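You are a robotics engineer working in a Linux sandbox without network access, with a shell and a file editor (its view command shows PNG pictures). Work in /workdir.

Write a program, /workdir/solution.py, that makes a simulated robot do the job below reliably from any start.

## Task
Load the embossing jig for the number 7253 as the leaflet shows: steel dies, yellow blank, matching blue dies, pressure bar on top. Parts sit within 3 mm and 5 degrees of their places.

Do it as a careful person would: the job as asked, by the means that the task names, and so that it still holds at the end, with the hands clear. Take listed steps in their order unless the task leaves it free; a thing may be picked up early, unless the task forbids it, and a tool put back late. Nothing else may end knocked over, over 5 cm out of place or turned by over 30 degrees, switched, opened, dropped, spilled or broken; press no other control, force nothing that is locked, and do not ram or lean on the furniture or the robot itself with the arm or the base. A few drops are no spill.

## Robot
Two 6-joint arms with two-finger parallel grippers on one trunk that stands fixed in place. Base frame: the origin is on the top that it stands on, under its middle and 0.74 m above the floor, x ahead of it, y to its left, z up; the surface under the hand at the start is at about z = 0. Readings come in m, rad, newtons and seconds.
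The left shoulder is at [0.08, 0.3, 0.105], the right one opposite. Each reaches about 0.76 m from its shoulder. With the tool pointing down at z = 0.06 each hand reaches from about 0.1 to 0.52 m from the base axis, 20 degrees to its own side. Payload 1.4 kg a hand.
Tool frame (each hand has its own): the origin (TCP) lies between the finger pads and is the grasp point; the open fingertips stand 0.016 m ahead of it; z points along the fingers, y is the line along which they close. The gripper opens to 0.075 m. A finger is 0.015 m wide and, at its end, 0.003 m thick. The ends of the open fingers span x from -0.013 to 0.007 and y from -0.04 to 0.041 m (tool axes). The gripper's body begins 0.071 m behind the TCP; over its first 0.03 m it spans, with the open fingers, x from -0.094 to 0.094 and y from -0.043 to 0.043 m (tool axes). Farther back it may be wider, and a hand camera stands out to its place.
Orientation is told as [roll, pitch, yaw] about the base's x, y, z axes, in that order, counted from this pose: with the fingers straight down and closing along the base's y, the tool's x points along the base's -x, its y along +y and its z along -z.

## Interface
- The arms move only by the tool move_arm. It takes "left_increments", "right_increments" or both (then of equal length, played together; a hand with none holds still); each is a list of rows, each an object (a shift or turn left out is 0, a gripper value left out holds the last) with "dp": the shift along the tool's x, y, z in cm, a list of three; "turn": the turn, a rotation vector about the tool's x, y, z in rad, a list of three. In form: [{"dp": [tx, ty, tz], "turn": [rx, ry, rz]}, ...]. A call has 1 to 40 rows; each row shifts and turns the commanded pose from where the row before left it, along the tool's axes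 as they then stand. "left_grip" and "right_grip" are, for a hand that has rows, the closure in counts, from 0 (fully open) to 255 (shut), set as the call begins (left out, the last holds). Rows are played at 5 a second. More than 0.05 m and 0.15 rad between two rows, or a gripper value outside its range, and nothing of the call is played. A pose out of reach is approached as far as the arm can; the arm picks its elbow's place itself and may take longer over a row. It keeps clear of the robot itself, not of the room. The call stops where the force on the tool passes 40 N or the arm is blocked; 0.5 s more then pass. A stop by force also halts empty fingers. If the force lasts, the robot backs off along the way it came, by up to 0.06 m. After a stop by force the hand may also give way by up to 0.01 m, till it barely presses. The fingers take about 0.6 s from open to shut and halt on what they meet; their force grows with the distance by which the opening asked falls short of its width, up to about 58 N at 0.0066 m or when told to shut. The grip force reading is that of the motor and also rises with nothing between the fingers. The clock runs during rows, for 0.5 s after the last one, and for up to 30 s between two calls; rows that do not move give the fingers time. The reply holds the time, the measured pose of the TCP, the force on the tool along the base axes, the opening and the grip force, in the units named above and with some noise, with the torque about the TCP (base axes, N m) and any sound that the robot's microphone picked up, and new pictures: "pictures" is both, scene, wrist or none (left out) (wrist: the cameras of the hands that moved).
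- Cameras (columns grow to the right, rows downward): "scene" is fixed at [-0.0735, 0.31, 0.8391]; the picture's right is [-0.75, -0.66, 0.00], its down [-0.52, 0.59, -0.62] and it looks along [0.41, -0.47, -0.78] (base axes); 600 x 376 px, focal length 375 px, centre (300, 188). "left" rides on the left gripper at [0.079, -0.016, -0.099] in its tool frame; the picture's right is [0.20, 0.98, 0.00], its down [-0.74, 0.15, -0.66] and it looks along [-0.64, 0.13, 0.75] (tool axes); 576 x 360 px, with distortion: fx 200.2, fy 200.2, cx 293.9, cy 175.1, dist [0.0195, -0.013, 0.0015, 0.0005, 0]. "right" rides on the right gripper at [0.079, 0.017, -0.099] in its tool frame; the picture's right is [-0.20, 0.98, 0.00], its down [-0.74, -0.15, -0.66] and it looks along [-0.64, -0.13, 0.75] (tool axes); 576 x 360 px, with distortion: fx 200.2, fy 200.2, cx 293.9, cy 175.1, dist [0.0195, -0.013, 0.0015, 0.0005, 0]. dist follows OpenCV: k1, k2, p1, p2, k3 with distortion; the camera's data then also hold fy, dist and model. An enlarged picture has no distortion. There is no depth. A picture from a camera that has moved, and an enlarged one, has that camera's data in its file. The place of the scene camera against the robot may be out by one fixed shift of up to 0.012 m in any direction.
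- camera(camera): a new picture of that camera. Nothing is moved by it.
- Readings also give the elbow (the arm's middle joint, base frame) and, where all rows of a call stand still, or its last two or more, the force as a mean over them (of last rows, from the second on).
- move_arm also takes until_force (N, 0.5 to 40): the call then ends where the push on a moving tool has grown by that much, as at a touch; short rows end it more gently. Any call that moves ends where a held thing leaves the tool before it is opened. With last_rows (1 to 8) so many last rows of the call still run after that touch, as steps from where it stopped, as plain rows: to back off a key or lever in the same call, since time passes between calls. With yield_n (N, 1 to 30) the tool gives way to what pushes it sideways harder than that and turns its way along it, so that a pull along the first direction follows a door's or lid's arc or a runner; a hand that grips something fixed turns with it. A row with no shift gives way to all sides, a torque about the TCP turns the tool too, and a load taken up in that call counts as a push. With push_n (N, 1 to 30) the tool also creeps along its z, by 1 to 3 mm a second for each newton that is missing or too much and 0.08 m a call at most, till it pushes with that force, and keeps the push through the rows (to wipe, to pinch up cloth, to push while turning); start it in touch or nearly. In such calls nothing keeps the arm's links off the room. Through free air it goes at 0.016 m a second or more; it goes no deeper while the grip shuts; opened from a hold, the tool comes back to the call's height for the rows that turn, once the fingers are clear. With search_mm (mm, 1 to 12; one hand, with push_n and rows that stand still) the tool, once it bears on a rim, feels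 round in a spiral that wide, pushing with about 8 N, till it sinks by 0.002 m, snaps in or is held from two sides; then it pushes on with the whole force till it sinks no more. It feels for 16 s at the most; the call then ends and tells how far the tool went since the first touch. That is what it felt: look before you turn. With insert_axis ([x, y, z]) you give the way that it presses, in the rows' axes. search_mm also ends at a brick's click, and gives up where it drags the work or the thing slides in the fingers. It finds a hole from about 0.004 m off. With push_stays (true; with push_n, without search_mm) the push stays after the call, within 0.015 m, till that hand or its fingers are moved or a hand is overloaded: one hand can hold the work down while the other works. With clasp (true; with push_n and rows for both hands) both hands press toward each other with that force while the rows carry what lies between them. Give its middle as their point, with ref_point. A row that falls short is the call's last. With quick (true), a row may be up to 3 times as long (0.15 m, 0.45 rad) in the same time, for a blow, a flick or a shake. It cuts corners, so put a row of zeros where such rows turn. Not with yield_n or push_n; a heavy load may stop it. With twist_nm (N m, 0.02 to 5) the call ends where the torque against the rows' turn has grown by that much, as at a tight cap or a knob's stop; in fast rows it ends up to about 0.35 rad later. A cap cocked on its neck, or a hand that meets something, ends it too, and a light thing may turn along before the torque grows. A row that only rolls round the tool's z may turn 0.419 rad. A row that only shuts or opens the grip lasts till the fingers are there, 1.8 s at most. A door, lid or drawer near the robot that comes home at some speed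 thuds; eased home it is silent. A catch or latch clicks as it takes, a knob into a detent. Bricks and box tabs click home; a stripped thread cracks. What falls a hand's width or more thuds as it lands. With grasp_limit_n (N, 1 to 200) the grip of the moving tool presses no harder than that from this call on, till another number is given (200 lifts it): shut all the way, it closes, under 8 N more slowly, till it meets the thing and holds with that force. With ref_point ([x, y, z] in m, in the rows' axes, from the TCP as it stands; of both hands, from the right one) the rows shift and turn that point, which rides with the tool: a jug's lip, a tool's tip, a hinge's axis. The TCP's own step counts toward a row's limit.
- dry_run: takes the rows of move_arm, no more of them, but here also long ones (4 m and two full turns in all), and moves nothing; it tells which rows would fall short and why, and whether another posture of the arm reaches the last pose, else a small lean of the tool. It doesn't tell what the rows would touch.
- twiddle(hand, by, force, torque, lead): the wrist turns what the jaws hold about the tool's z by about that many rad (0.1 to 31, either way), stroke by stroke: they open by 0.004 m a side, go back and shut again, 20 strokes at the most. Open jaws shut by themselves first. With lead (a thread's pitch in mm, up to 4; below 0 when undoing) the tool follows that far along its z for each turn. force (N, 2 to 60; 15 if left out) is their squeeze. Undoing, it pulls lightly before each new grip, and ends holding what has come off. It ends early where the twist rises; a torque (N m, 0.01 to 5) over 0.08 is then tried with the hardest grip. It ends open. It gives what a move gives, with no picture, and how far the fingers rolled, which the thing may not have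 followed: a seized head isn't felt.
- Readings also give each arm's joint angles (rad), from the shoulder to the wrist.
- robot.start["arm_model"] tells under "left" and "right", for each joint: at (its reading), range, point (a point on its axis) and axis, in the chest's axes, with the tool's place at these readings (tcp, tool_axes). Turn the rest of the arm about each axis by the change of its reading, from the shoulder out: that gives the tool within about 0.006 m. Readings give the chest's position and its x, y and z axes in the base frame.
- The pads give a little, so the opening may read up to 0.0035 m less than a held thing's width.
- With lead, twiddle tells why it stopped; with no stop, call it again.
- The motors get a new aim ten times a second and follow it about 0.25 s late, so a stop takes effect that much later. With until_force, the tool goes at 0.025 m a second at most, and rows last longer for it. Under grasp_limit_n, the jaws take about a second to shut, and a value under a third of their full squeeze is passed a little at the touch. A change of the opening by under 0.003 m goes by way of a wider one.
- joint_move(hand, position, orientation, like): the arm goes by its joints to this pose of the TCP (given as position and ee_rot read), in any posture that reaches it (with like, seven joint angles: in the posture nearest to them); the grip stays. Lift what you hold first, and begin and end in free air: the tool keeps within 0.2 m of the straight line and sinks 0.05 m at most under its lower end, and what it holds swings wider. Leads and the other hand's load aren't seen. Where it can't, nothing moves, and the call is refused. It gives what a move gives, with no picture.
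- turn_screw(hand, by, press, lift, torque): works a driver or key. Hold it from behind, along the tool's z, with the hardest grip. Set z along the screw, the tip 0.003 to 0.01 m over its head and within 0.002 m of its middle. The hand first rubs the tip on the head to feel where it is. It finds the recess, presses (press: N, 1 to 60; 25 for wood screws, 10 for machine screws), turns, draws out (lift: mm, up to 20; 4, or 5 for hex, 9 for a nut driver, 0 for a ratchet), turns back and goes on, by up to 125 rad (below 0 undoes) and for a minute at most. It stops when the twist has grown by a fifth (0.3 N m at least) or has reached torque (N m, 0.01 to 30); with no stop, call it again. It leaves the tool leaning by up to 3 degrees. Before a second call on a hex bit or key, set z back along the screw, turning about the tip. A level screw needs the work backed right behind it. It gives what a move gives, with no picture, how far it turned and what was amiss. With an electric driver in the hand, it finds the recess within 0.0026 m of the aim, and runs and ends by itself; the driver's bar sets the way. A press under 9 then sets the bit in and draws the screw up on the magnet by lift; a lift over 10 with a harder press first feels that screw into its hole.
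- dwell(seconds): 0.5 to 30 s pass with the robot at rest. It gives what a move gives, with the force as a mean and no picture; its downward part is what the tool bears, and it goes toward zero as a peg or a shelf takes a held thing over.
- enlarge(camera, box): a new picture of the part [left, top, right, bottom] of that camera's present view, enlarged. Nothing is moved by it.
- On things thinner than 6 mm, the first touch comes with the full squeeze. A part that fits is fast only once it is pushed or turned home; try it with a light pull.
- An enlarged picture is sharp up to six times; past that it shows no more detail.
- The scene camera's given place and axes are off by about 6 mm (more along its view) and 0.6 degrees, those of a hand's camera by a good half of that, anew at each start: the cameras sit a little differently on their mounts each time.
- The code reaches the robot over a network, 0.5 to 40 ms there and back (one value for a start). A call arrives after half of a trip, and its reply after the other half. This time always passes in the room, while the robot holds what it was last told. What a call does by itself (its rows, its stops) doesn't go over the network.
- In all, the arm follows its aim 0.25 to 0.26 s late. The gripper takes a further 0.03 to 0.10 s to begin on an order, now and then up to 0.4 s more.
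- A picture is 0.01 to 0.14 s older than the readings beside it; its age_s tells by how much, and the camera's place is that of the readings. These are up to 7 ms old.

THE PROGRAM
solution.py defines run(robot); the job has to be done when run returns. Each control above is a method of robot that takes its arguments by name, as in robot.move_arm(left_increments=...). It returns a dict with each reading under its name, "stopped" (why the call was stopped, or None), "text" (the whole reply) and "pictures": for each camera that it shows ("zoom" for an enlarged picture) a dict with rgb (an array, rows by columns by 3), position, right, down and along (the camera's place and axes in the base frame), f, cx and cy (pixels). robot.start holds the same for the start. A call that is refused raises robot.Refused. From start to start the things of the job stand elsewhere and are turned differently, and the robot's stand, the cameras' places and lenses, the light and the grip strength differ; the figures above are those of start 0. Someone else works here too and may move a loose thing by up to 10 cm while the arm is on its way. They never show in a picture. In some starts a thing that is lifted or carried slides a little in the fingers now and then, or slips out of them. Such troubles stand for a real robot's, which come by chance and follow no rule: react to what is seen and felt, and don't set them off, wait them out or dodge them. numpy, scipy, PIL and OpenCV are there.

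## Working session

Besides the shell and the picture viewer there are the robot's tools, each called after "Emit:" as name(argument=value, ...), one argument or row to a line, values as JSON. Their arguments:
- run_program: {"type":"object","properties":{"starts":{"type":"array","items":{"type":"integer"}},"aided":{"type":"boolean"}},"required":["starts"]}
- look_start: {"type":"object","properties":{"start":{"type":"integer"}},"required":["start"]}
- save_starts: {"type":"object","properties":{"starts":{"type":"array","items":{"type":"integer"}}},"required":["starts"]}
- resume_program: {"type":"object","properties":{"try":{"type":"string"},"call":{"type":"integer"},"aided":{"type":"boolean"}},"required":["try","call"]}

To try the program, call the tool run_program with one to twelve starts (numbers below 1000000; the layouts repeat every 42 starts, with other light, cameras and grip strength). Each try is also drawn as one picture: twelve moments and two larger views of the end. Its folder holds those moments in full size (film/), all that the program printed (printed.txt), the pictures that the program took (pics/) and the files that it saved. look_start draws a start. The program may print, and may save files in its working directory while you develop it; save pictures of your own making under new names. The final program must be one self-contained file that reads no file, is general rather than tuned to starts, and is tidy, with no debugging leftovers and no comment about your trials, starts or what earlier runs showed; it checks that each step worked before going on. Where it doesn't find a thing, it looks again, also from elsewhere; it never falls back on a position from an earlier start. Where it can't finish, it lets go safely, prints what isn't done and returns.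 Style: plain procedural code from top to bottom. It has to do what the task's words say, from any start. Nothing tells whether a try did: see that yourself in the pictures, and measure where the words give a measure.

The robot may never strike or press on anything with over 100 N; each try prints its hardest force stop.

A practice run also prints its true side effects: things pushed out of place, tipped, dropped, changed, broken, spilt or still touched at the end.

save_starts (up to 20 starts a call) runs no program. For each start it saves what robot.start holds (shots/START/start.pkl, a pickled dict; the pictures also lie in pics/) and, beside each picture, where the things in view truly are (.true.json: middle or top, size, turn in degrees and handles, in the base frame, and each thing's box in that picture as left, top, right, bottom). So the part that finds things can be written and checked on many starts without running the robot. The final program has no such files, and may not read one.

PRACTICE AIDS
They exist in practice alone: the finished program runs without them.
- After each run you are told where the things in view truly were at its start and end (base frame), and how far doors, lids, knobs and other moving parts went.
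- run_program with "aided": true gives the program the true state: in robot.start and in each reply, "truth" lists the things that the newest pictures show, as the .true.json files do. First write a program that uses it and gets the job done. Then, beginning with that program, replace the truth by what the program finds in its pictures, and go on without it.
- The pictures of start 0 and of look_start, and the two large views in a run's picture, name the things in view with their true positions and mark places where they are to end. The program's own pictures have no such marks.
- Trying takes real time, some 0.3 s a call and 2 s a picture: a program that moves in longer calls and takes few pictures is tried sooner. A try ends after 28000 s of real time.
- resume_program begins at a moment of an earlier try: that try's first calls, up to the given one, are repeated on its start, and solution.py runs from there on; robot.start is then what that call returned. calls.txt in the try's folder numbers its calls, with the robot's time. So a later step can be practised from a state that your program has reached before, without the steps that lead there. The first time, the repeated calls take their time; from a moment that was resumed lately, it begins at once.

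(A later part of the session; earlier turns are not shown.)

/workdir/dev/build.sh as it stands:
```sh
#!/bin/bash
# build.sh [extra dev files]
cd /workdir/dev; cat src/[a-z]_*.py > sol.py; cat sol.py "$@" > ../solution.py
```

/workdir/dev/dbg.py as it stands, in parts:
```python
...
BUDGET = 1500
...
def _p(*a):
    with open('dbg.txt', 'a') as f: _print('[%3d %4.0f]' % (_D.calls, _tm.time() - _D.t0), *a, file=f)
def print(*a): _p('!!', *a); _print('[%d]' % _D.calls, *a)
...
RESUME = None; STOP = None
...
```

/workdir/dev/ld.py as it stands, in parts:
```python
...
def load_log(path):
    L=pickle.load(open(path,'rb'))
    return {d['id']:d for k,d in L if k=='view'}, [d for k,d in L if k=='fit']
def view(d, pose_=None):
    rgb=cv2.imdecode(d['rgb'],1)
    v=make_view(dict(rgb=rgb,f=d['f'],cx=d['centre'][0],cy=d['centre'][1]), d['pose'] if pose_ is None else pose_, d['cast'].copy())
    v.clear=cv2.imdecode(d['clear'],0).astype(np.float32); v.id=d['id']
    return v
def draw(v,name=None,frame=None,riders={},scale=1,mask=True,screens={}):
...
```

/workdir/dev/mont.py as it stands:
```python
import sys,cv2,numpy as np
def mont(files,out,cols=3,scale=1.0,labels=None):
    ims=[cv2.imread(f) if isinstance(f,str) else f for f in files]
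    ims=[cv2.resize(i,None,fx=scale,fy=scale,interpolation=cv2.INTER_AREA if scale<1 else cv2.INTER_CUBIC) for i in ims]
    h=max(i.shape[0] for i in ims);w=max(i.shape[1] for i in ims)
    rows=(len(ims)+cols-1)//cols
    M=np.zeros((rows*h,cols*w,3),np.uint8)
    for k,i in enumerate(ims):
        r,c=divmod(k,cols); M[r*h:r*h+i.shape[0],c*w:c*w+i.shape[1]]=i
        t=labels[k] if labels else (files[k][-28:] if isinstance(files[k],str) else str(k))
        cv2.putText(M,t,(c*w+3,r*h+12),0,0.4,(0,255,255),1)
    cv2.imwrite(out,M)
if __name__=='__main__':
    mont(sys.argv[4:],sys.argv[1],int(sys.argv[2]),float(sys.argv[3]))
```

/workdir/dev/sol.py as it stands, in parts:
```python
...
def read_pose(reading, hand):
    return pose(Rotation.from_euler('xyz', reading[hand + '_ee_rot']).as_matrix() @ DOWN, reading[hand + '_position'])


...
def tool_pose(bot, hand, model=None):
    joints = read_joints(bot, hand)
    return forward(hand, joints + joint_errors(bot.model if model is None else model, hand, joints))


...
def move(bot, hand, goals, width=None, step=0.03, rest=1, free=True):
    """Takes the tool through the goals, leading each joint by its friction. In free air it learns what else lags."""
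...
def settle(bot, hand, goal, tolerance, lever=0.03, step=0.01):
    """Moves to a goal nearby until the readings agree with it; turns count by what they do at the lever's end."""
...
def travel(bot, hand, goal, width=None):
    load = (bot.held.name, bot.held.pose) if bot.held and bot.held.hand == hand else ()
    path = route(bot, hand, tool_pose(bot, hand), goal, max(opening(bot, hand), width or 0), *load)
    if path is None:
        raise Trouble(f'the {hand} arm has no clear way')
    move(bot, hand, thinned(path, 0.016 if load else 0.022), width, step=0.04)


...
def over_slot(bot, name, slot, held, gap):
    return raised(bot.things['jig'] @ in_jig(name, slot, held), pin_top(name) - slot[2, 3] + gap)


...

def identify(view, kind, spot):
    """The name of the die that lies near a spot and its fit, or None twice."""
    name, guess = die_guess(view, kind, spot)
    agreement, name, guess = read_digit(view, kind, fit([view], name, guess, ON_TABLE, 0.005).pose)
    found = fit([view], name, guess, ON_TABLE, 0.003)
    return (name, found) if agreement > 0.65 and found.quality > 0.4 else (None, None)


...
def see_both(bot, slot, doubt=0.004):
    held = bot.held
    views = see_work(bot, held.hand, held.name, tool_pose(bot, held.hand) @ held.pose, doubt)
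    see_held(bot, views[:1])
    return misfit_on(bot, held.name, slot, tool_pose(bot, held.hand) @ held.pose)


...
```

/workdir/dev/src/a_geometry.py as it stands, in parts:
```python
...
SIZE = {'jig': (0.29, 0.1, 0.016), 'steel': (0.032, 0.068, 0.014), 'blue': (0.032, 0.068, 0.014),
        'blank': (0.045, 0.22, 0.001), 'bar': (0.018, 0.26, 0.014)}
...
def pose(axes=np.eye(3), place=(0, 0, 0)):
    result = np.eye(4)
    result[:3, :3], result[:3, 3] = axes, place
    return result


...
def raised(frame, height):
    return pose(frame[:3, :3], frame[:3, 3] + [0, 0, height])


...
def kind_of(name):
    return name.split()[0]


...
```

```bash
cd /workdir/runs; sed -n '/LOAD blank/,+7p' 012_start1/dbg.txt | cut -c1-170; echo; sed -n '/LOAD steel 2/,+32p' 012_start2/dbg.txt | cut -c1-175
```

```text
[215  319] === LOAD blank call 215
[217  323] GRASP blank left cost 0.4 span 45 z-axis [  0.   17.4 -98.5] at [483.5 152.8  18. ] r[-0.  0.] y175.4
[220  329]  sight [505.5 186.6  17.4] r[-0.  0.] y174.6 TRUE[491 138 z18 y-95 t0] tool [19.1 31.  56.4] q0.89
[220  329] !! blank: the blank has been moved.
[221  329] GRASP blank left cost 0.4 span 45 z-axis [  0.   17.4 -98.5] at [505.5 186.6  17.4] r[-0.  0.] y174.6
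[223  332]  sight [507.5 220.5  17. ] r[-0.  0.] y174.9 TRUE[491 138 z18 y-95 t0] tool [-0.7 30.8 51.9] q0.77
[223  332] !! blank: the blank has been moved.
[225  333] GRASP blank left cost 0.4 span 45 z-axis [  0.   17.4 -98.5] at [507.5 220.5  17. ] r[-0.  0.] y174.9

[116  191] === LOAD steel 2 call 116
[117  192] GRASP steel 2 left cost 0.0 span 32 z-axis [   0.    0. -100.] at [286.5 281.3   0. ] r[-0.  0.] y112.3
[121  198] !! steel 2: the steel 2 does not lie where it was seen.
[125  204] GRASP steel 2 left cost 0.0 span 32 z-axis [   0.    0. -100.] at [284.4 340.7   0. ] r[-0.  0.] y72.1
[127  207]  sight [287.2 348.9  -1.3] r[-0.  0.] y70.9 TRUE[286 341 z0 y72 t0] tool [-10.4   1.6  62.6] q0.75
[130  210]  sight [286.9 349.1  -1.6] r[-0.  0.] y70.8 TRUE[286 341 z0 y72 t0] tool [-0.4  1.5 40. ] q0.85
[132  212]  sight [286.5 348.8  -1.1] r[-0.  0.] y70.9 TRUE[286 341 z0 y72 t0] tool [ 0.5  1.8 19.4] q0.87
[135  217]  held [-2.5  0.5 18.7] [  1.6   1.7 179.8] w31.1
[138  226]  held [-2.6  0.4 18.8] [  1.6   1.7 179.7] w31.1
[142  231]  aside
[143  232] GRASP steel 2 left cost 0.4 span 32 z-axis [  0.   17.4 -98.5] at [288.  330.2   0. ] r[0. 0.] y-149.7
[145  237]  sight [290.3 331.7   0.3] r[0. 0.] y-149.7 TRUE[288 324 z0 y-149 t0] tool [ 1.7 -2.9 59.9] q0.75
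[147  239]  sight [290.  331.3   0. ] r[0. 0.] y-149.7 TRUE[288 324 z0 y-149 t0] tool [ 0.5 -3.5 40. ] q0.69
[149  241]  sight [289.5 330.7  -0.3] r[0. 0.] y-149.9 TRUE[288 324 z0 y-149 t0] tool [-0.3 -3.7 19.5] q0.81
[152  246]  held [-1.1  0.4 20.5] [ -17.2   -0.6 -179.1] w31.0
[155  253]  both beside 3.9 above [46.6 46.6] rel [-3.8 -0.2 46.6] r[0.  0.5] y0.1 q 0.82 0.74 F [ 0.4 -0.7 -1.5] in [-1.6  0.6 21.2] TRUE[344 -1 z68 y-90 t1]
[162  260]  both beside 1.2 above [32.5 32.3] rel [ 0.8  1.  32.4] r[ 0.2 -0.3] y-0.0 q 0.79 0.72 F [ 1.2 -1.6 -2.1] in [-2.2  0.7 21.8] TRUE[344 -6 z54 y-90 t1]
[169  267]  both beside 0.7 above [35.7 35.7] rel [ 0.7 -0.1 35.7] r[-0.  -0.2] y0.0 q 0.83 0.74 F [ 0.2 -0.1 -2.4] in [-1.9  0.6 21.5] TRUE[343 -6 z57 y-90 t1]
[172  272]  both beside 1.0 above [28. 28.] rel [-0.3 -0.9 28. ] r[ 0.  -0.2] y0.2 q 0.81 0.72 F [ 0.9 -0.9  3.7] in [-2.1  0.7 21.7] TRUE[342 -5 z50 y-90 t1]
[180  280]  both beside 0.7 above [32.9 33. ] rel [ 0.5 -0.4 32.9] r[-0.1  0.3] y-0.1 q 0.82 0.73 F [-1.2  1.  -3.2] in [-1.9  0.6 21.4] TRUE[343 -6 z55 y-90 t1]
[183  284]  both beside 1.1 above [28. 28.] rel [-0.5 -1.  28. ] r[0.1 0.1] y-0.1 q 0.81 0.73 F [ 0.5 -0.5  2.9] in [-2.1  0.7 21.7] TRUE[342 -5 z50 y-90 t1]
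[189  291]  both beside 1.0 above [33.3 33.4] rel [ 0.9 -0.3 33.3] r[-0.1  0.2] y-0.2 q 0.82 0.71 F [-1.4  1.3 -3.2] in [-1.9  0.6 21.4] TRUE[343 -6 z55 y-90 t1]
[192  294]  both beside 0.9 above [33.1 33.2] rel [ 0.8 -0.3 33.2] r[-0.1  0.1] y-0.1 q 0.83 0.74 F [ 0.8 -1.1 -2. ] in [-2.1  0.7 21.7] TRUE[343 -6 z55 y-90 t1]
[195  298]  both beside 0.9 above [33.2 33.3] rel [ 0.7 -0.5 33.2] r[-0.1  0.2] y-0.2 q 0.82 0.73 F [ 0.3 -1.3 -1.5] in [-1.9  0.6 21.5] TRUE[343 -6 z55 y-90 t1]
[202  305]  both beside 1.1 above [33.1 33.1] rel [ 0.7 -0.8 33.1] r[ 0.  -0.1] y-0.0 q 0.82 0.75 F [ 0.6 -0.6 -2.8] in [-2.1  0.7 21.6] TRUE[343 -6 z55 y-90 t1]
[209  312]  both beside 0.8 above [36.1 35.9] rel [ 0.6  0.5 36. ] r[0.2 0. ] y0.1 q 0.82 0.73 F [-0.7  0.6 -3.3] in [-2.   0.7 21.6] TRUE[344 -6 z58 y-90 t1]
[212  316]  both beside 1.4 above [28.  27.8] rel [-1.  -0.8 27.9] r[0.2 0.1] y0.2 q 0.83 0.73 F [ 1.9 -2.7  4. ] in [-2.1  0.7 21.7] TRUE[342 -4 z50 y-90 t1]
[220  324]  both beside 0.4 above [33.  33.1] rel [ 0.3  0.  33.1] r[-0.1 -0. ] y-0.2 q 0.83 0.71 F [ 0.4 -0.6 -2.1] in [-2.   0.6 21.5] TRUE[343 -6 z55 y-90 t1]
[223  329]  both beside 0.9 above [28. 28.] rel [-0.5 -0.6 28. ] r[-0.1  0.1] y-0.1 q 0.81 0.76 F [ 0.6 -1.   4.3] in [-2.1  0.7 21.6] TRUE[343 -5 z50 y-90 t1]
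[224  330] !! steel 2: the steel 2 does not find its pins.
[227  334]  both beside 0.5 above [43.  43.3] rel [-0.3 -0.5 43.2] r[-0.3  0.4] y-0.0 q 0.83 0.72 F [ 0.5 -1.1 -1.1] in [-2.1  0.7 21.7] TRUE[343 -5 z65 y-90 t1]
[234  342]  both beside 0.9 above [33. 33.] rel [ 0.8  0.3 33. ] r[ 0.  -0.1] y-0.0 q 0.80 0.71 F [ 1.  -0.9 -1.9] in [-2.1  0.7 21.7] TRUE[344 -6 z55 y-90 t1]
[238  347]  both beside 0.6 above [33.1 33.1] rel [ 0.6  0.2 33.1] r[ 0.  -0.1] y0.0 q 0.82 0.71 F [ 1.6 -1.  -1.5] in [-2.1  0.7 21.7] TRUE[343 -6 z55 y-90 t1]
```

```bash
cd /workdir/runs; sed -n '/LOAD bar/,$p' 012_start3/dbg.txt | cut -c1-175; echo; sed -n '/LOAD blank/,/LOAD blue 7/p' 012_start6/dbg.txt | cut -c1-175 | head -50
```

```text
[633 1008] === LOAD bar call 633
[634 1008] GRASP bar right cost 0.0 span 18 z-axis [   0.    0. -100.] at [ 453.5 -152.9    0. ] r[-0.  0.] y1.3
[636 1011]  sight [ 454.4 -159.7    2. ] r[-0.  0.] y1.1 TRUE[448 -160 z0 y-89 t0] tool [-0.3  7.5 60.5] q0.99
[638 1013]  sight [ 454.2 -159.7    2.1] r[-0.  0.] y1.2 TRUE[448 -160 z0 y-89 t0] tool [ 0.  -1.6 39.6] q0.99
[640 1015]  sight [ 453.9 -159.7    1.2] r[-0.  0.] y1.1 TRUE[448 -160 z0 y-89 t0] tool [ 1.1 -3.1 22.8] q0.98
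[642 1017]  sight [ 453.6 -159.7    1. ] r[-0.  0.] y1.2 TRUE[448 -160 z0 y-89 t0] tool [ 0.3 -2.6 19.8] q0.98
[645 1022]  held [-2.7 -0.2 18.7] [  -1.2    2.5 -179.7] w17.6
[648 1030]  both beside 6.1 above [33.  29.7] rel [ 4.5  3.8 31.3] r[ 0.8 -1.2] y0.1 q 0.81 0.94 F [ 1.9  0.7 -3. ] in [-2.7 -0.1 17.5] TRUE[256 -69 z78 y165 t1]
[654 1036]  both beside 1.4 above [26.4 25.1] rel [-0.5 -1.1 25.8] r[0.3 0.1] y0.2 q 0.79 0.98 F [-0.1  0.3 -6.1] in [-2.7 -0.1 16.8] TRUE[253 -63 z74 y165 t2]
[661 1043]  both beside 2.2 above [26.3 25.3] rel [-1.7 -0.6 25.8] r[0.2 0.1] y0.2 q 0.80 0.99 F [ 1.1  1.  -3.3] in [-2.7 -0.1 16.6] TRUE[254 -62 z74 y165 t2]
[668 1050]  both beside 1.2 above [24.  25.6] rel [ 0.6  0.6 24.8] r[-0.4 -0. ] y-0.2 q 0.78 1.00 F [ 1.1  0.  -5.2] in [-2.7 -0.1 16.8] TRUE[254 -64 z72 y164 t2]
[673 1056]  both beside 0.2 above [25.7 25.5] rel [ 0.2 -0.  25.6] r[ 0.  -0.1] y-0.0 q 0.81 0.98 F [ 1.2  0.1 -3.7] in [-2.7 -0.1 16.7] TRUE[254 -64 z73 y165 t2]
[676 1063]  both beside 0.7 above [22.9 22.4] rel [ 0.2  0.1 22.7] r[0.1 0.3] y0.2 q 0.79 1.00 F [2.4 2.4 5.5] in [-2.7 -0.1 16.6] TRUE[254 -64 z71 y165 t2]
[683 1072]  both beside 0.2 above [24.5 24.8] rel [-0.1 -0.1 24.6] r[-0.1  0. ] y0.1 q 0.81 1.00 F [-1.6 -0.1 -4.8] in [-2.7 -0.1 16.7] TRUE[254 -63 z73 y165 t2]
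[686 1080]  both beside 0.9 above [22.8 22.5] rel [-0.7  0.1 22.7] r[0.1 0.1] y0.1 q 0.80 0.98 F [3.4 0.2 7. ] in [-2.7 -0.1 16.6] TRUE[254 -63 z71 y165 t2]
[694 1090]  both beside 1.3 above [23.3 24.8] rel [ 0.  -1.3 24. ] r[-0.4 -0.2] y-0.1 q 0.80 0.97 F [-0.8 -0.1 -5.9] in [-2.7 -0.1 16.7] TRUE[252 -63 z72 y165 t2]
[698 1095]  both beside 0.8 above [24.5 25. ] rel [-0.  -0.7 24.7] r[-0.1 -0.1] y0.2 q 0.80 0.98 F [ 0.8  1.4 -4.8] in [-2.7 -0.1 16.8] TRUE[253 -63 z73 y165 t2]
[701 1098] BUDGET
[701 1098] end

[248  358] === LOAD blank call 248
[249  358] GRASP blank left cost 1.5 span 45 z-axis [  0.   34.2 -94. ] at [488.8  46.9  18. ] r[-0.  0.] y179.2
[251  362]  sight [492.5  70.8  16.1] r[-0.  0.] y179.1 TRUE[487 33 z18 y-92 t0] tool [ 4.8 16.6 60. ] q0.90
[255  365]  sight [492.2  70.8  16.5] r[-0.  0.] y179.1 TRUE[487 33 z18 y-92 t0] tool [-0.2 -4.6 29.2] q0.73
[257  368]  sight [492.1  70.8  15.9] r[-0.  0.] y179.1 TRUE[487 33 z18 y-92 t0] tool [-0.3 -4.8 14.6] q0.64
[259  369]  sight [491.8  70.8  15.7] r[-0.  0.] y179.2 TRUE[487 33 z18 y-92 t0] tool [-1.2 -4.6 12.1] q0.60
[261  371]  sight [491.8  70.8  16. ] r[-0.  0.] y179.1 TRUE[487 33 z18 y-92 t0] tool [ 0.8 -5.6  6.9] q0.51
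[264  376]  held [4.8 0.2 7.5] [ -31.2   -0.3 -177.2] w44.1
[267  383]  both beside 2.2 above [35.1 28.2] rel [ 1.4  1.1 31.6] r[ 2.6 -1.2] y-0.6 q 0.66 0.75 F [-0.1 -0.1  1.8] in [4.8 0.2 7.4] TRUE[303 -101 z65 y-26 t2]
[274  393]  both beside 4.5 above [29.   5.9] rel [ 2.6  5.8 17.5] r[8.8 0.4] y0.4 q 0.64 0.86 F [ 0.  -0.2  3.7] in [4.7 0.1 8.6] TRUE[303 -102 z42 y-26 t9]
[281  403]  both beside 2.0 above [28.7  1.4] rel [-0.3 -2.6 15.1] r[10.4 -0.3] y0.1 q 0.67 0.96 F [-1.3  1.4 -0.8] in [ 4.3  0.1 10.4] TRUE[297 -96 z37 y-26 t11]
[288  412]  both beside 1.2 above [27.2  0.6] rel [ 0.1  1.  13.9] r[10.2 -0.2] y0.2 q 0.76 0.95 F [-0.3 -0.7  1.6] in [ 3.7  0.2 12. ] TRUE[300 -97 z36 y-26 t10]
[289  413] MOVE ['left hand out of reach, approached as far as the arm can: row 1 (row 1: joint 4 at its end (1 is at the shoulder); short by 0.002 m and 0.087 rad)']
[295  422]  both beside 3.6 above [27.9  1.3] rel [-1.7  5.5 14.6] r[10.2 -2. ] y0.5 q 0.75 0.96 F [-1.3 -0.4  0.9] in [ 3.6  0.2 12.1] TRUE[305 -97 z36 y-25 t11]
[302  434]  both beside 4.2 above [28.1  1.4] rel [-1.8  6.4 14.7] r[10.2 -2.3] y0.7 q 0.75 0.95 F [-0.2 -2.2  0.9] in [ 3.7  0.1 12. ] TRUE[306 -98 z36 y-25 t11]
[305  440]  both beside 7.2 above [28.9  0.3] rel [-1.8 13.  14.6] r[11.  -2.3] y0.5 q 0.73 0.96 F [-2.3  0.8  2.6] in [ 3.7  0.1 11.9] TRUE[312 -100 z35 y-25 t12]
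[313  454]  both beside 5.0 above [28.3  1.5] rel [-1.9  8.6 14.9] r[10.3 -2.6] y0.7 q 0.76 0.96 F [-1.6 -0.5  1. ] in [ 3.7  0.1 12. ] TRUE[308 -98 z36 y-25 t11]
[320  466]  both beside 5.1 above [28.2  0.9] rel [-1.8  8.8 14.5] r[10.5 -2.4] y0.8 q 0.76 0.95 F [-0.4 -0.8  1.2] in [ 3.7  0.1 12. ] TRUE[308 -98 z36 y-25 t12]
[327  479]  both beside 4.3 above [28.  2.] rel [-1.8  6.4 15. ] r[10.  -2.5] y0.8 q 0.76 0.96 F [-3.5  1.  -0.9] in [ 3.7  0.1 12. ] TRUE[306 -97 z37 y-25 t11]
[334  491]  both beside 4.5 above [28.1  1.1] rel [-1.8  7.1 14.6] r[10.3 -2.6] y0.7 q 0.75 0.96 F [-2.1 -0.2  0.5] in [ 3.7  0.1 12. ] TRUE[307 -98 z36 y-25 t12]
[341  503]  both beside 4.5 above [27.9  1.1] rel [-1.9  6.3 14.5] r[10.3 -2.7] y0.8 q 0.77 0.96 F [ 0.7 -3.6  2.5] in [ 3.7  0.1 12. ] TRUE[306 -97 z36 y-25 t12]
[344  508]  both beside 7.6 above [29.   1.2] rel [-1.8 13.9 15.1] r[10.7 -2.4] y0.6 q 0.74 0.95 F [-1.4  1.   3.2] in [ 3.7  0.1 11.8] TRUE[313 -101 z36 y-25 t12]
[352  527]  both beside 6.1 above [28.4  0.6] rel [-1.9 10.9 14.5] r[10.7 -2.4] y0.7 q 0.77 0.96 F [ 0.1 -1.4  2.5] in [ 3.7  0.1 11.9] TRUE[310 -99 z35 y-25 t12]
[359  544]  both beside 4.9 above [28.9  2.7] rel [-1.8  8.3 15.8] r[10.  -2.4] y0.7 q 0.74 0.96 F [-0.9 -1.3  0.7] in [ 3.7  0.1 11.8] TRUE[308 -98 z38 y-25 t11]
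[366  562]  both beside 5.1 above [28.6  1.4] rel [-1.8  8.8 15. ] r[10.5 -2.6] y0.8 q 0.76 0.96 F [-1.5  0.6  0.5] in [ 3.7  0.1 11.8] TRUE[308 -98 z36 y-25 t12]
[373  578]  both beside 5.0 above [28.4  1.5] rel [-1.8  8.6 14.9] r[10.3 -2.5] y0.7 q 0.75 0.95 F [-1.3  1.1 -0.5] in [ 3.7  0.1 11.9] TRUE[308 -98 z36 y-25 t11]
[380  593]  both beside 5.0 above [28.7  1.9] rel [-1.9  8.3 15.3] r[10.3 -2.6] y0.7 q 0.74 0.96 F [-2.5  1.1 -1.2] in [ 3.7  0.1 11.9] TRUE[308 -98 z37 y-25 t11]
[383  600]  both beside 8.5 above [29.4  1. ] rel [-2.2 15.7 15.2] r[10.9 -2.5] y0.8 q 0.76 0.96 F [-2.3  1.1  2.1] in [ 3.7  0.2 11.8] TRUE[314 -101 z36 y-25 t12]
[391  617]  both beside 5.9 above [29.   0.8] rel [-1.9 10.5 14.9] r[10.8 -2.1] y0.8 q 0.75 0.96 F [-0.5 -0.7  1.4] in [ 3.7  0.1 11.7] TRUE[310 -99 z36 y-25 t12]
[398  629]  both beside 5.3 above [28.5  1. ] rel [-1.8  9.3 14.7] r[10.6 -2.4] y0.8 q 0.75 0.96 F [-0.3 -0.3  1.7] in [ 3.7  0.1 11.8] TRUE[309 -99 z36 y-25 t12]
[405  643]  both beside 5.6 above [28.4  0.7] rel [-2.   9.7 14.6] r[10.6 -2.4] y0.9 q 0.74 0.96 F [ 0.4 -1.2  2.2] in [ 3.7  0.1 11.8] TRUE[309 -99 z36 y-25 t12]
[412  657]  both beside 4.5 above [27.9  2.4] rel [-1.9  6.2 15.2] r[ 9.8 -2.6] y0.9 q 0.76 0.94 F [-0.2 -1.2  0.5] in [ 3.7  0.1 11.9] TRUE[306 -97 z37 y-25 t11]
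[419  668]  both beside 5.4 above [28.5  1.4] rel [-2.   8.8 15. ] r[10.4 -2.5] y0.9 q 0.75 0.96 F [-1.  -0.6 -1.3] in [ 3.7  0.1 11.8] TRUE[308 -98 z36 y-25 t11]
[422  674]  both beside 8.3 above [29.3  1.3] rel [-1.9 15.3 15.3] r[10.8 -2.6] y0.6 q 0.75 0.96 F [-1.8  1.9  2.2] in [ 3.7  0.1 11.7] TRUE[314 -101 z36 y-25 t12]
[423  677] !! blank: the blank does not find its pins.
[427  688]  held [ 3.7  0.1 11.8] [-14.8   0.  179.4] w43.9
[435  699]  aside
[436  703] !! blank: the left arm has not got to its goal.
[438  705] GRASP blank right cost 0.0 span 45 z-axis [   0.    0. -100.] at [317.   43.6   0. ] r[0. 0.] y-119.8
[441  714]  sight [345.7  29.4  -0. ] r[0. 0.] y-119.6 TRUE[342 19 z0 y-31 t0] tool [  3.3 -28.7  53.6] q1.00
[441  714] !! blank: the blank has been moved.
[443  715] GRASP blank right cost 0.0 span 45 z-axis [   0.    0. -100.] at [345.7  29.4  -0. ] r[0. 0.] y-119.6
[445  718]  sight [347.9  27.   -0.3] r[0. 0.] y-119.9 TRUE[342 19 z0 y-31 t0] tool [-0.9 -3.  55.2] q1.00
[448  721]  sight [347.1  27.1  -0.9] r[0. 0.] y-119.9 TRUE[342 19 z0 y-31 t0] tool [-0.   2.6 31.9] q1.00
[450  723]  sight [347.2  27.3  -0.6] r[0. 0.] y-119.8 TRUE[342 19 z0 y-31 t0] tool [-0.1  1.9 12.9] q0.98
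[452  725]  sight [347.2  27.2  -0.7] r[0. 0.] y-119.8 TRUE[342 19 z0 y-31 t0] tool [-0.1  1.9 12.9] q0.99
[454  727]  sight [347.2  27.2  -0.8] r[0. 0.] y-119.8 TRUE[342 19 z0 y-31 t0] tool [-0.2  2.2 13. ] q0.97
[457  733]  held [-2.2 -0.1 12.7] [  -0.2   -0.1 -179.9] w43.9
[460  742]  both beside 1.6 above [29.  30.1] rel [ 1.3  0.6 29.6] r[-0.4  0.1] y0.2 q 0.83 0.99 F [0.8 0.7 0.5] in [-2.2 -0.3 12.7] TRUE[271 -82 z65 y154 t1]
[467  750]  both beside 0.9 above [18.1 17.5] rel [ 0.7 -0.3 17.8] r[ 0.2 -0.5] y-0.2 q 0.83 1.00 F [ 1.1  0.2 -0.6] in [-2.2 -0.3 12.6] TRUE[272 -83 z54 y154 t1]
```

```bash
cd /workdir/dev; cat > show.py <<'E'
from ld import *
from mont import mont
import sys
# show.py cols scale run:start:view[:name] ...
ims=[];lab=[];cache={}
for a in sys.argv[3:]:
    r,s,i,*n=a.split(':')
    if (r,s) not in cache: cache[r,s]=load_log(f'../runs/{r}_start{s}/log.pkl')
    V,F=cache[r,s]; i=int(i)
    while i not in V: i-=1
    fs=[f for f in F if i in f['views'] and (not n or f['name'].startswith(n[0]))]
    v=view(V[i]); sc=float(sys.argv[2])
    if fs:
        last=[f for f in fs if f['name']==fs[-1]['name'] and f['by']==fs[-1]['by']]
        f=max(last,key=lambda f:f['quality']) if last[-1]['by']!='identify' else last[-1]
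        v.pose=f['poses'][f['views'].index(i)]
        ims.append(draw(v,f['name'],f['pose'],f['riders'],scale=sc)); lab.append(f"{r}:{s}:{i} {f['name']} q{f['quality']:.2f} {f['by']}")
    else: ims.append(draw(v,scale=sc)); lab.append(f'{r}:{s}:{i}')
mont(ims,'o1.png',int(sys.argv[1]),1,lab)
E
python3 show.py 2 1.35 012:1:220 012:6:264 012:2:191:steel 012:3:685:bar 012:6:466:blank 012:3:686:jig
```

```text
(no output)
```

View /workdir/dev/o1.png

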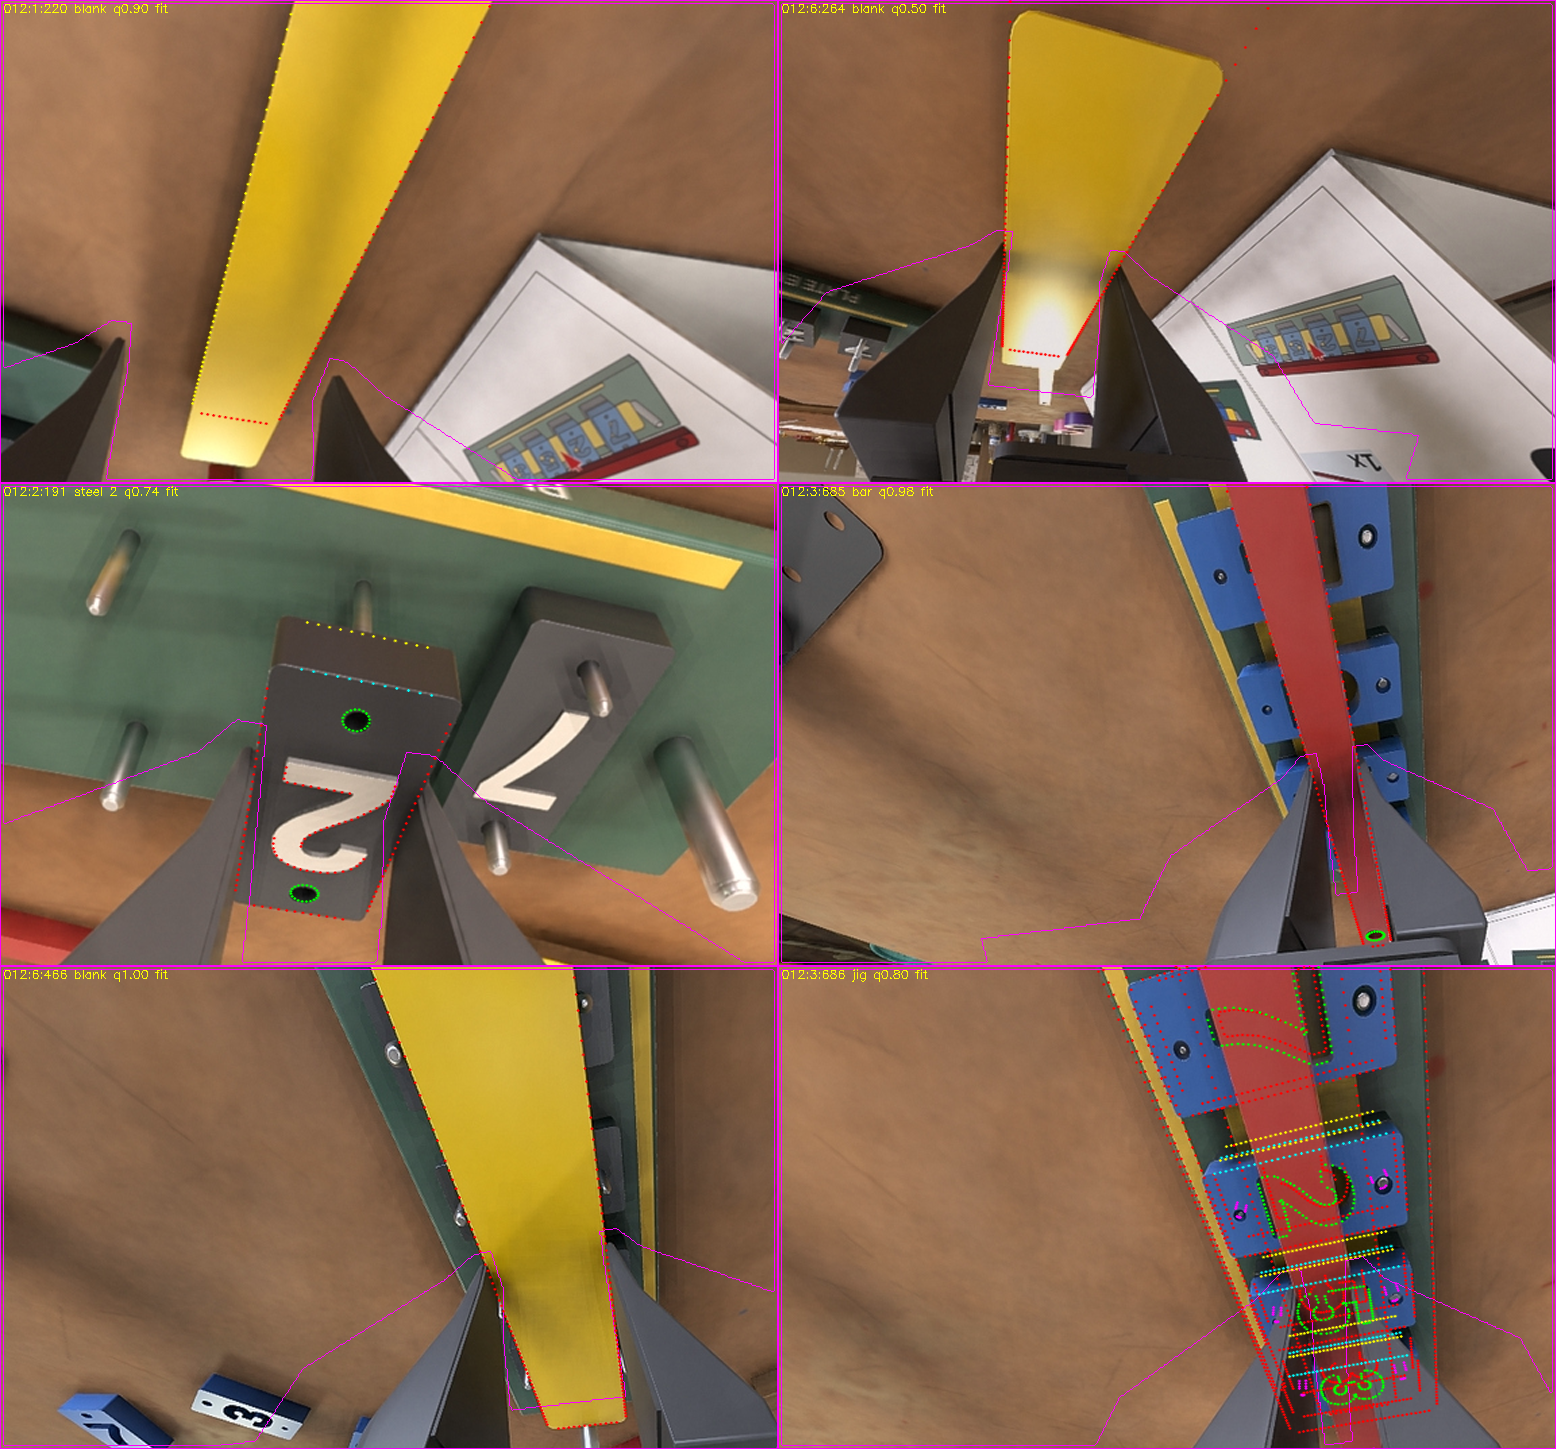

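```bash
cd /workdir/dev; grep -h "held" ../runs/012_start3/dbg.txt | sed 's/.* w/w/' | tr '\n' ' '; echo; grep -h "held" ../runs/012_start6/dbg.txt | sed 's/.* w/w/' | tr '\n' ' '; echo; for s in 1 2 3 6; do echo start $s; grep -h SEATED ../runs/012_start$s/dbg.txt | cut -c12-75; done
cat > u10.py <<'E'
from ld import *
from mont import mont
V,F=load_log('../runs/012_start3/log.pkl')
f=[f for f in F if f['views']==[685] and f['name']=='bar'][-1]; v=view(V[685]); v.pose=f['poses'][0]; print(v.f)
a=draw(v,'bar',f['pose'],scale=6,mask=False)
V2,F2=load_log('../runs/012_start2/log.pkl')
f=[f for f in F2 if f['views']==[191] and f['name']=='steel 2'][-1]; v=view(V2[191]); v.pose=f['poses'][0]; print(v.f)
b=draw(v,'steel 2',f['pose'],scale=4,mask=False)
mont([a[0:900,1900:2700],b[350:1350,650:1450]],'o1.png',2,1,['',''])
E
python3 u10.py
```

```text
w31.7 w31.5 w31.5 w31.6 w31.2 w31.4 w43.9 w31.0 w30.6 w30.6 w30.7 w30.8 w30.5 w17.6 
w31.4 w31.3 w31.4 w31.6 w31.6 w31.7 w44.1 w43.9 w43.9 w30.8 w30.9 w30.9 w30.9 w30.7 w30.8 w17.5 
start 1
SEATED steel 7 [ 0.4 -1.4  1.7] r[-0.3 -0. ] y-0.3 q0.63 jig [33
SEATED steel 2 [ 0.4 -0.4  0.6] r[0.2 0.2] y-0.2 q0.74 jig [336.
SEATED steel 5 [ 0.1 -1.   0.8] r[-0.   0.1] y0.2 q0.67 jig [336
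SEATED steel 3 [ 0.2 -0.1  0.4] r[ 0.3 -0.3] y-0.2 q0.63 jig [33
start 2
SEATED steel 7 [ 0.2 -0.6  1.2] r[-0.1  0. ] y0.0 q0.65 jig [343
SEATED steel 2 [-0.1 -0.2  0.5] r[0.8 0.3] y-0.3 q0.77 jig [343.
SEATED steel 5 [-0.1 -0.5  0.7] r[-0.3 -0. ] y-0.2 q0.72 jig [34
SEATED steel 3 [0.3 0.3 0.4] r[-0.1  0.3] y-0.2 q0.63 jig [344.7
start 3
SEATED steel 7 [-0.9  1.1  0.8] r[-0.3 -0.7] y0.1 q0.81 jig [254
SEATED steel 2 [0.6 0.2 0. ] r[ 0.2 -0.2] y-0.0 q0.70 jig [253.3
SEATED steel 5 [-0.2  0.6  0.6] r[ 0.6 -0.5] y-0.2 q0.77 jig [25
SEATED steel 3 [0.1 0.5 0.3] r[ 0.6 -0.6] y-0.0 q0.74 jig [256. 
SEATED blank [-0.4  0.6  0.6] r[0.3 0.1] y0.1 q0.99 jig [254.3 -
SEATED blue 7 [-0.3 -0.3  0.5] r[-0.9 -0. ] y-0.1 q0.79 jig [253
SEATED blue 2 [ 0.1 -0.4  0.4] r[-0.8 -0.1] y-0.7 q0.80 jig [253
SEATED blue 5 [-0.1 -0.4  0.4] r[-0.7  0. ] y0.1 q0.77 jig [252.
SEATED blue 3 [-0.1 -0.1  0.3] r[-0.8 -0. ] y-0.1 q0.78 jig [253
start 6
SEATED steel 7 [0.4 0.6 0.5] r[0.8 0.2] y-0.2 q0.62 jig [278.1 -
SEATED steel 2 [-0.2  0.4  0.3] r[0.9 0.2] y-0.2 q0.69 jig [278.
SEATED steel 5 [-0.1  0.  -0.1] r[0.1 0.4] y-0.0 q0.74 jig [277.
SEATED steel 3 [ 0.5 -0.2  1.3] r[ 0. -0.] y0.1 q0.72 jig [278. 
SEATED blank [-0.2  0.   0.1] r[-0.3 -0.1] y0.2 q1.00 jig [277.4
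SEATED blue 7 [0.1 0.2 0.5] r[ 0.3 -0.3] y0.2 q0.70 jig [276.7 -
SEATED blue 2 [0.2 0.7 1.4] r[0.4 0.5] y-0.4 q0.81 jig [276.5 -7
SEATED blue 5 [0.1 0.9 0.7] r[-0.1 -0. ] y0.1 q0.76 jig [277.  -
SEATED blue 3 [0.2 0.4 0.9] r[-0.  -0.2] y0.1 q0.76 jig [276.8 -
245.8
486.2
```

View /workdir/dev/o1.png

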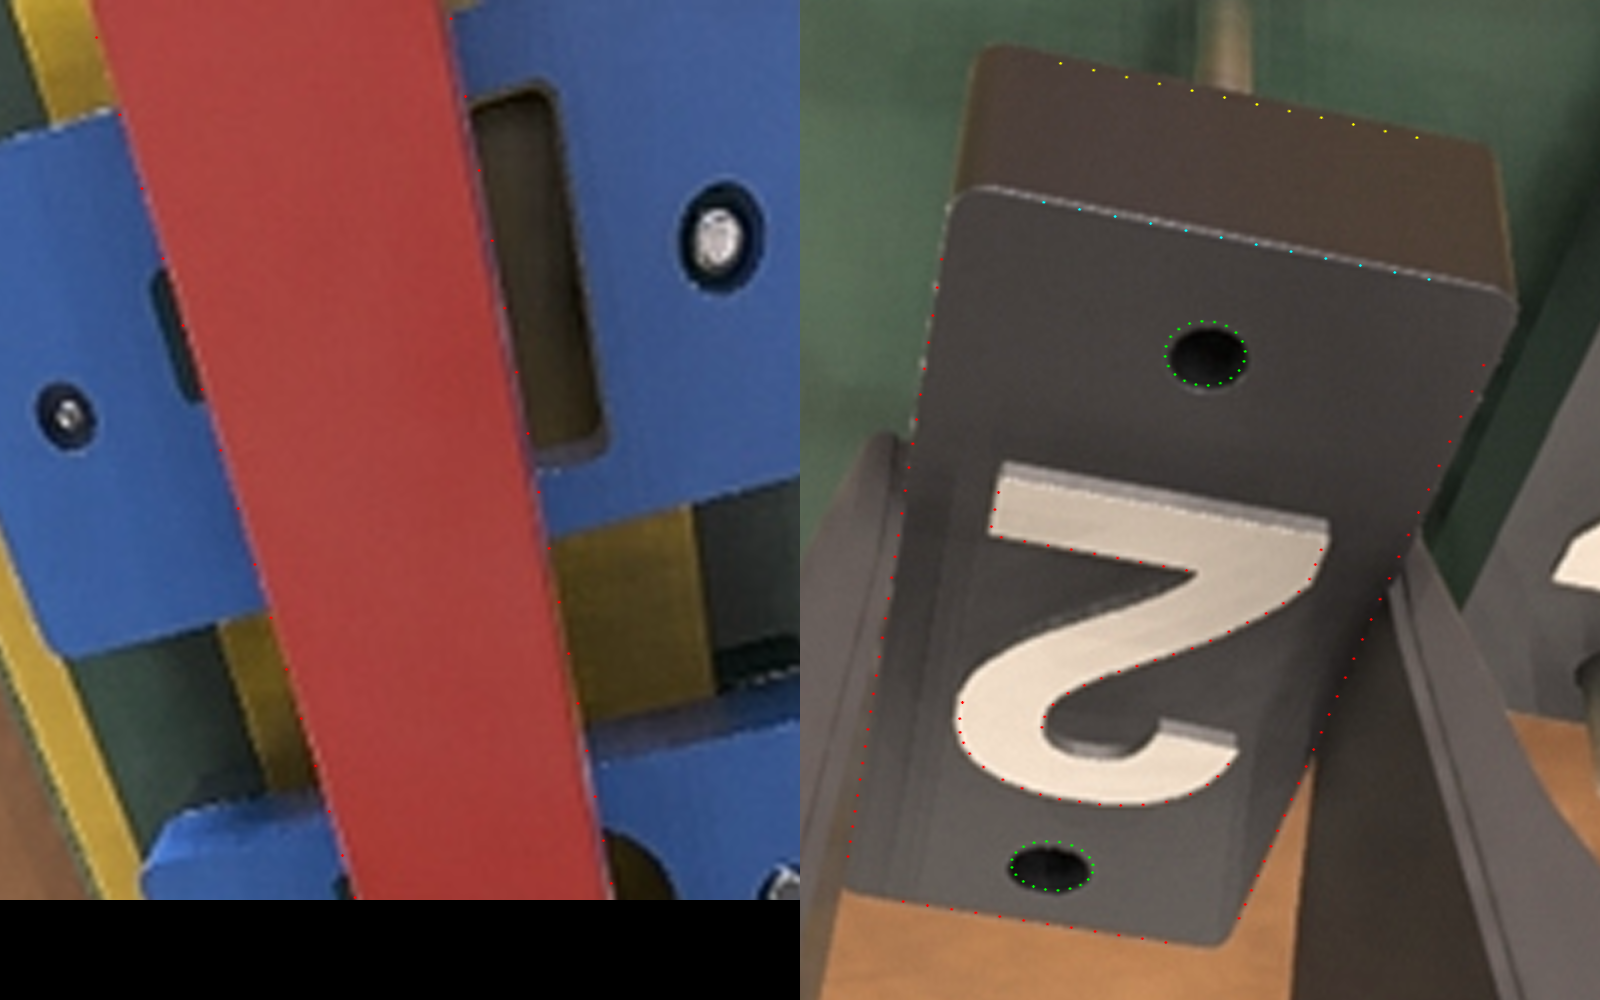

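```bash
cd /workdir/dev; cat > opt.py <<'E'
VERBOSE=1; STOP='steel 5'; BUDGET=120; RESUME='/workdir/runs/012_start2/state_steel2.pkl'
def insert(bot, slot):
    held = bot.held
    name, hand, lever = held.name, held.hand, SIZE[kind_of(held.name)][1] / 2.4
    travel(bot, hand, over_slot(bot, name, slot, held.pose, 0.014))
    see_both(bot, slot, 0.012)
    for off, mm in (([0,0,0],3),([0.0015,-0.002,0],4),([-0.002,0.001,0],4),([0.001,0.002,0],4)):
        s2 = slot @ pose(place=off)
        for _ in range(2):
            settle(bot, hand, over_slot(bot, name, s2, held.pose, 0.003), 0.0006, lever)
            see_both(bot, slot)
        axis = tool_pose(bot, hand)[:3, :3].T @ [0, 0, -1]
        t0 = bot.reading['time_s']
        bot.reading = bot.robot.move_arm(**{hand + '_increments': [{}] * 3}, push_n=6, search_mm=mm, insert_axis=axis.tolist())
        _p('TEXT %.1fs' % (bot.reading['time_s'] - t0), [l for l in bot.reading['text'].split('\n') if not l.startswith(('left_', 'right_', 'chest', 'time'))])
        see_both(bot, slot)
        a = read_pose(bot.reading, hand)
        bot.reading = bot.robot.move_arm(**{hand + '_increments': [{}] * 3})
        _p('still', 1000 * (read_pose(bot.reading, hand) - a)[:3, 3], bot.reading[hand + '_contact_force'])
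        bot.arms[hand].command = a
        move(bot, hand, [raised(tool_pose(bot, hand), 0.04)], step=0.004, free=False)
        _p('up', 1000 * (read_pose(bot.reading, hand) - a)[:3, 3], bot.reading[hand + '_contact_force'])
        see_both(bot, slot)
    raise SystemExit
E
./build.sh dbg.py opt.py; sed -n 114,118p ../runs/012_start2/calls.txt
```

```text
114 170.3 s move_arm
115 170.3 s enlarge
116 170.3 s enlarge
117 170.8 s dry_run
118 174.7 s move_arm
```

Emit:
resume_program(
  try="012_start2",
  call=116,
  aided=true,
)

```text
start 2: the program ran to its end; ended at 363 s after 121 calls; force stops 0; side effects: np lower is still touched; picture: runs/013_start2/film.png
truly, at the start (base frame, m): embossing jig middle [0.345, -0.03, 0.036], turned -90.0 degrees; plate blank middle [0.488, 0.168, 0.019], turned -99.0 degrees; pressure bar middle [0.506, -0.163, 0.007], turned 79.0 degrees; steel die middle [0.214, 0.048, 0.008], turned -68.0 degrees; steel die middle [0.294, 0.262, 0.008], turned 113.0 degrees; steel die middle [0.318, 0.177, 0.008], turned 118.0 degrees; steel die middle [0.174, 0.17, 0.008], turned 170.0 degrees; nylon die middle [0.121, -0.067, 0.007], turned -36.0 degrees; nylon die middle [0.257, -0.323, 0.007], turned 179.0 degrees; nylon die middle [0.293, -0.459, 0.007], turned 149.0 degrees; nylon die middle [0.214, -0.018, 0.007], turned 94.0 degrees; wooden batten middle [0.488, 0.168, 0.009], turned -99.0 degrees; reflective tape roll middle [0.61, 0.43, 0.013], turned -180.0 degrees; reflective tape roll middle [0.62, -0.46, 0.013], turned 180.0 degrees; reflective tape roll middle [0.71, 0.38, 0.013], turned 180.0 degrees; reflective tape roll middle [0.62, 0.55, 0.013], turned -180.0 degrees
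truly, at the end (base frame, m): embossing jig middle [0.345, -0.03, 0.036], turned -90.0 degrees; plate blank middle [0.488, 0.168, 0.019], turned -99.0 degrees; pressure bar middle [0.506, -0.163, 0.007], turned 79.0 degrees; steel die middle [0.345, 0.045, 0.029], turned -90.0 degrees; steel die middle [0.34, 0.001, 0.093], turned -90.0 degrees; steel die middle [0.318, 0.177, 0.008], turned 118.0 degrees; steel die middle [0.174, 0.17, 0.008], turned 170.0 degrees; nylon die middle [0.121, -0.067, 0.007], turned -36.0 degrees; nylon die middle [0.257, -0.323, 0.007], turned 179.0 degrees; nylon die middle [0.293, -0.459, 0.007], turned 149.0 degrees; nylon die middle [0.214, -0.018, 0.007], turned 94.0 degrees; wooden batten middle [0.488, 0.168, 0.009], turned -99.0 degrees; embossing leaflet middle [0.668, -0.01, 0.133], turned -94.0 degrees
[121] steel 2: the steel 2 does not lie where it was seen.
```

```bash
cd /workdir/runs/013_start2; sed -n '/both/,$p' dbg.txt | cut -c1-330
```

```text
[155   65]  both beside 3.6 above [44.2 43.8] rel [-3.5  0.5 44. ] r[0.4 0.6] y0.3 q 0.82 0.77 F [ 1.1 -1.2 -1.2] in [-2.4  0.6 20.9] TRUE[344 -2 z65 y-90 t1]
[162   73]  both beside 1.2 above [28.8 29.1] rel [ 0.9 -0.7 29. ] r[-0.3  0.4] y-0.1 q 0.80 0.74 F [ 0.1  0.3 -3.2] in [-2.4  0.6 20.9] TRUE[343 -6 z51 y-90 t1]
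[169   81]  both beside 1.6 above [37.4 36.9] rel [ 1.5 -0.4 37.2] r[ 0.5 -0.4] y-0.0 q 0.81 0.71 F [-3.3  3.5 -3.3] in [-2.2  0.5 20.6] TRUE[343 -7 z59 y-90 t1]
[170  107] TEXT 18.3s ["left joints allow a turn about the tool's z of: [2.967, -1.222]", 'the left tool went since the first touch: [-0.0008, 0.0002, 0.0002]']
[172  110]  both beside 4.9 above [29.8 28.8] rel [ 4.3 -0.6 29.3] r[ 1.  -3.7] y-1.4 q 0.81 0.66 F [-2.6  1.1  3.4] in [-1.1  0.3 19.4] TRUE[344 -9 z49 y-92 t4]
[173  112] still [0.  0.1 0. ] [-2.9, 0.9, 4.1]
[174  115] up [ 2.9  1.9 28.6] [-1.9, 0.9, -3.7]
[176  117]  both beside 3.6 above [56.6 55.6] rel [ 1.6  3.  56.1] r[ 1.1 -1.6] y-1.0 q 0.78 0.73 F [-1.9  0.9 -3.7] in [-2.1  0.6 20.6] TRUE[347 -6 z77 y-91 t2]
[183  125]  both beside 1.3 above [28.1 27.6] rel [ 0.9  0.6 27.8] r[0.6 0.4] y0.3 q 0.81 0.72 F [ 1.  -0.3 -2.3] in [-2.3  0.6 20.7] TRUE[344 -6 z50 y-90 t0]
[190  133]  both beside 3.2 above [30.3 30.5] rel [ 1.8 -2.6 30.4] r[-0.2  0.2] y-0.1 q 0.81 0.71 F [-0.5  0.6 -1.7] in [-2.3  0.6 20.7] TRUE[341 -7 z52 y-90 t1]
[191  154] TEXT 17.5s ["left joints allow a turn about the tool's z of: [2.967, -1.222]", 'the left tool went since the first touch: [0.0009, 0.0004, -0.0006]']
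[193  157]  both beside 2.9 above [28.2 27.3] rel [ 2.3 -1.  27.8] r[ 1.  -1.8] y-0.9 q 0.81 0.68 F [-1.8  0.8  3.8] in [-2.4  0.6 20.8] TRUE[342 -7 z49 y-91 t3]
[194  158] still [0. 0. 0.] [-1.2, 1.9, 6.5]
[195  162] up [-3.3 -2.6 29.6] [-1.7, 2.0, -3.6]
[197  164]  both beside 7.3 above [56.5 55.9] rel [ 4.7 -4.9 56.2] r[ 0.6 -1.5] y-1.4 q 0.81 0.70 F [-1.7  2.  -3.6] in [-2.2  0.5 20.7] TRUE[339 -9 z78 y-92 t2]
[204  173]  both beside 1.9 above [29.3 29.1] rel [ 1.7 -0.6 29.2] r[ 0.2 -0. ] y-0.2 q 0.82 0.70 F [-0.4  1.2 -2.1] in [-2.3  0.6 20.6] TRUE[343 -7 z51 y-91 t1]
[211  181]  both beside 2.5 above [30.  30.1] rel [-2.2  1.1 30. ] r[-0.1  0.4] y0.1 q 0.83 0.76 F [-3.2  0.5 -3.1] in [-2.3  0.5 20.6] TRUE[345 -3 z52 y-90 t1]
[212  209] TEXT 19.5s ["left joints allow a turn about the tool's z of: [2.967, -1.222]", 'the left tool went since the first touch: [0.0003, 0.0, -0.0002]']
[214  211]  both beside 0.6 above [0.8 0.7] rel [0.3 0.3 0.7] r[ 0.2 -0.4] y-0.3 q 0.81 0.63 F [-2.8  1.5  5.4] in [-1.2  0.2 19.1] TRUE[345 -5 z21 y-90 t1]
[215  213] still [0. 0. 0.] [-3.2, 1.9, 5.4]
[216  216] up [ 0.8  0.9 29.1] [-0.9, 1.7, -4.3]
[218  218]  both beside 1.8 above [26.3 26.5] rel [ 0.   1.8 26.4] r[-0.2  0.1] y-0.2 q 0.80 0.73 F [-0.9  1.7 -4.3] in [-2.6  0.6 20.7] TRUE[345 -5 z48 y-90 t1]
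[225  225]  both beside 2.9 above [27.9 27.8] rel [ 0.6  2.9 27.8] r[0. 0.] y-0.0 q 0.81 0.73 F [-1.5  1.4 -2.7] in [-2.7  0.7 20.8] TRUE[346 -6 z50 y-90 t1]
[232  232]  both beside 9.1 above [28.7 27.8] rel [ 5.5  7.2 28.3] r[ 1.  -1.1] y0.2 q 0.81 0.72 F [ 0.  -1.1 -1.7] in [-2.8  0.7 20.9] TRUE[350 -10 z50 y-90 t2]
[233  249] TEXT 17.5s ["left joints allow a turn about the tool's z of: [2.967, -1.222]", 'the left tool went since the first touch: [0.0015, -0.0008, -0.001]']
[235  252]  both beside 14.9 above [31.5 27. ] rel [10.5 10.5 29.2] r[ 4.9 -6.8] y-0.6 q 0.78 0.78 F [ 2.6 -2.8  4.8] in [-1.2  0.3 19.1] TRUE[355 -14 z46 y-91 t8]
[236  253] still [-0.3 -0.2 -0.2] [2.2, -1.5, 4.4]
[237  256] up [-13.8  13.   36. ] [-0.2, 1.3, -4.3]
[237  256] BUDGET
[237  256] end
```

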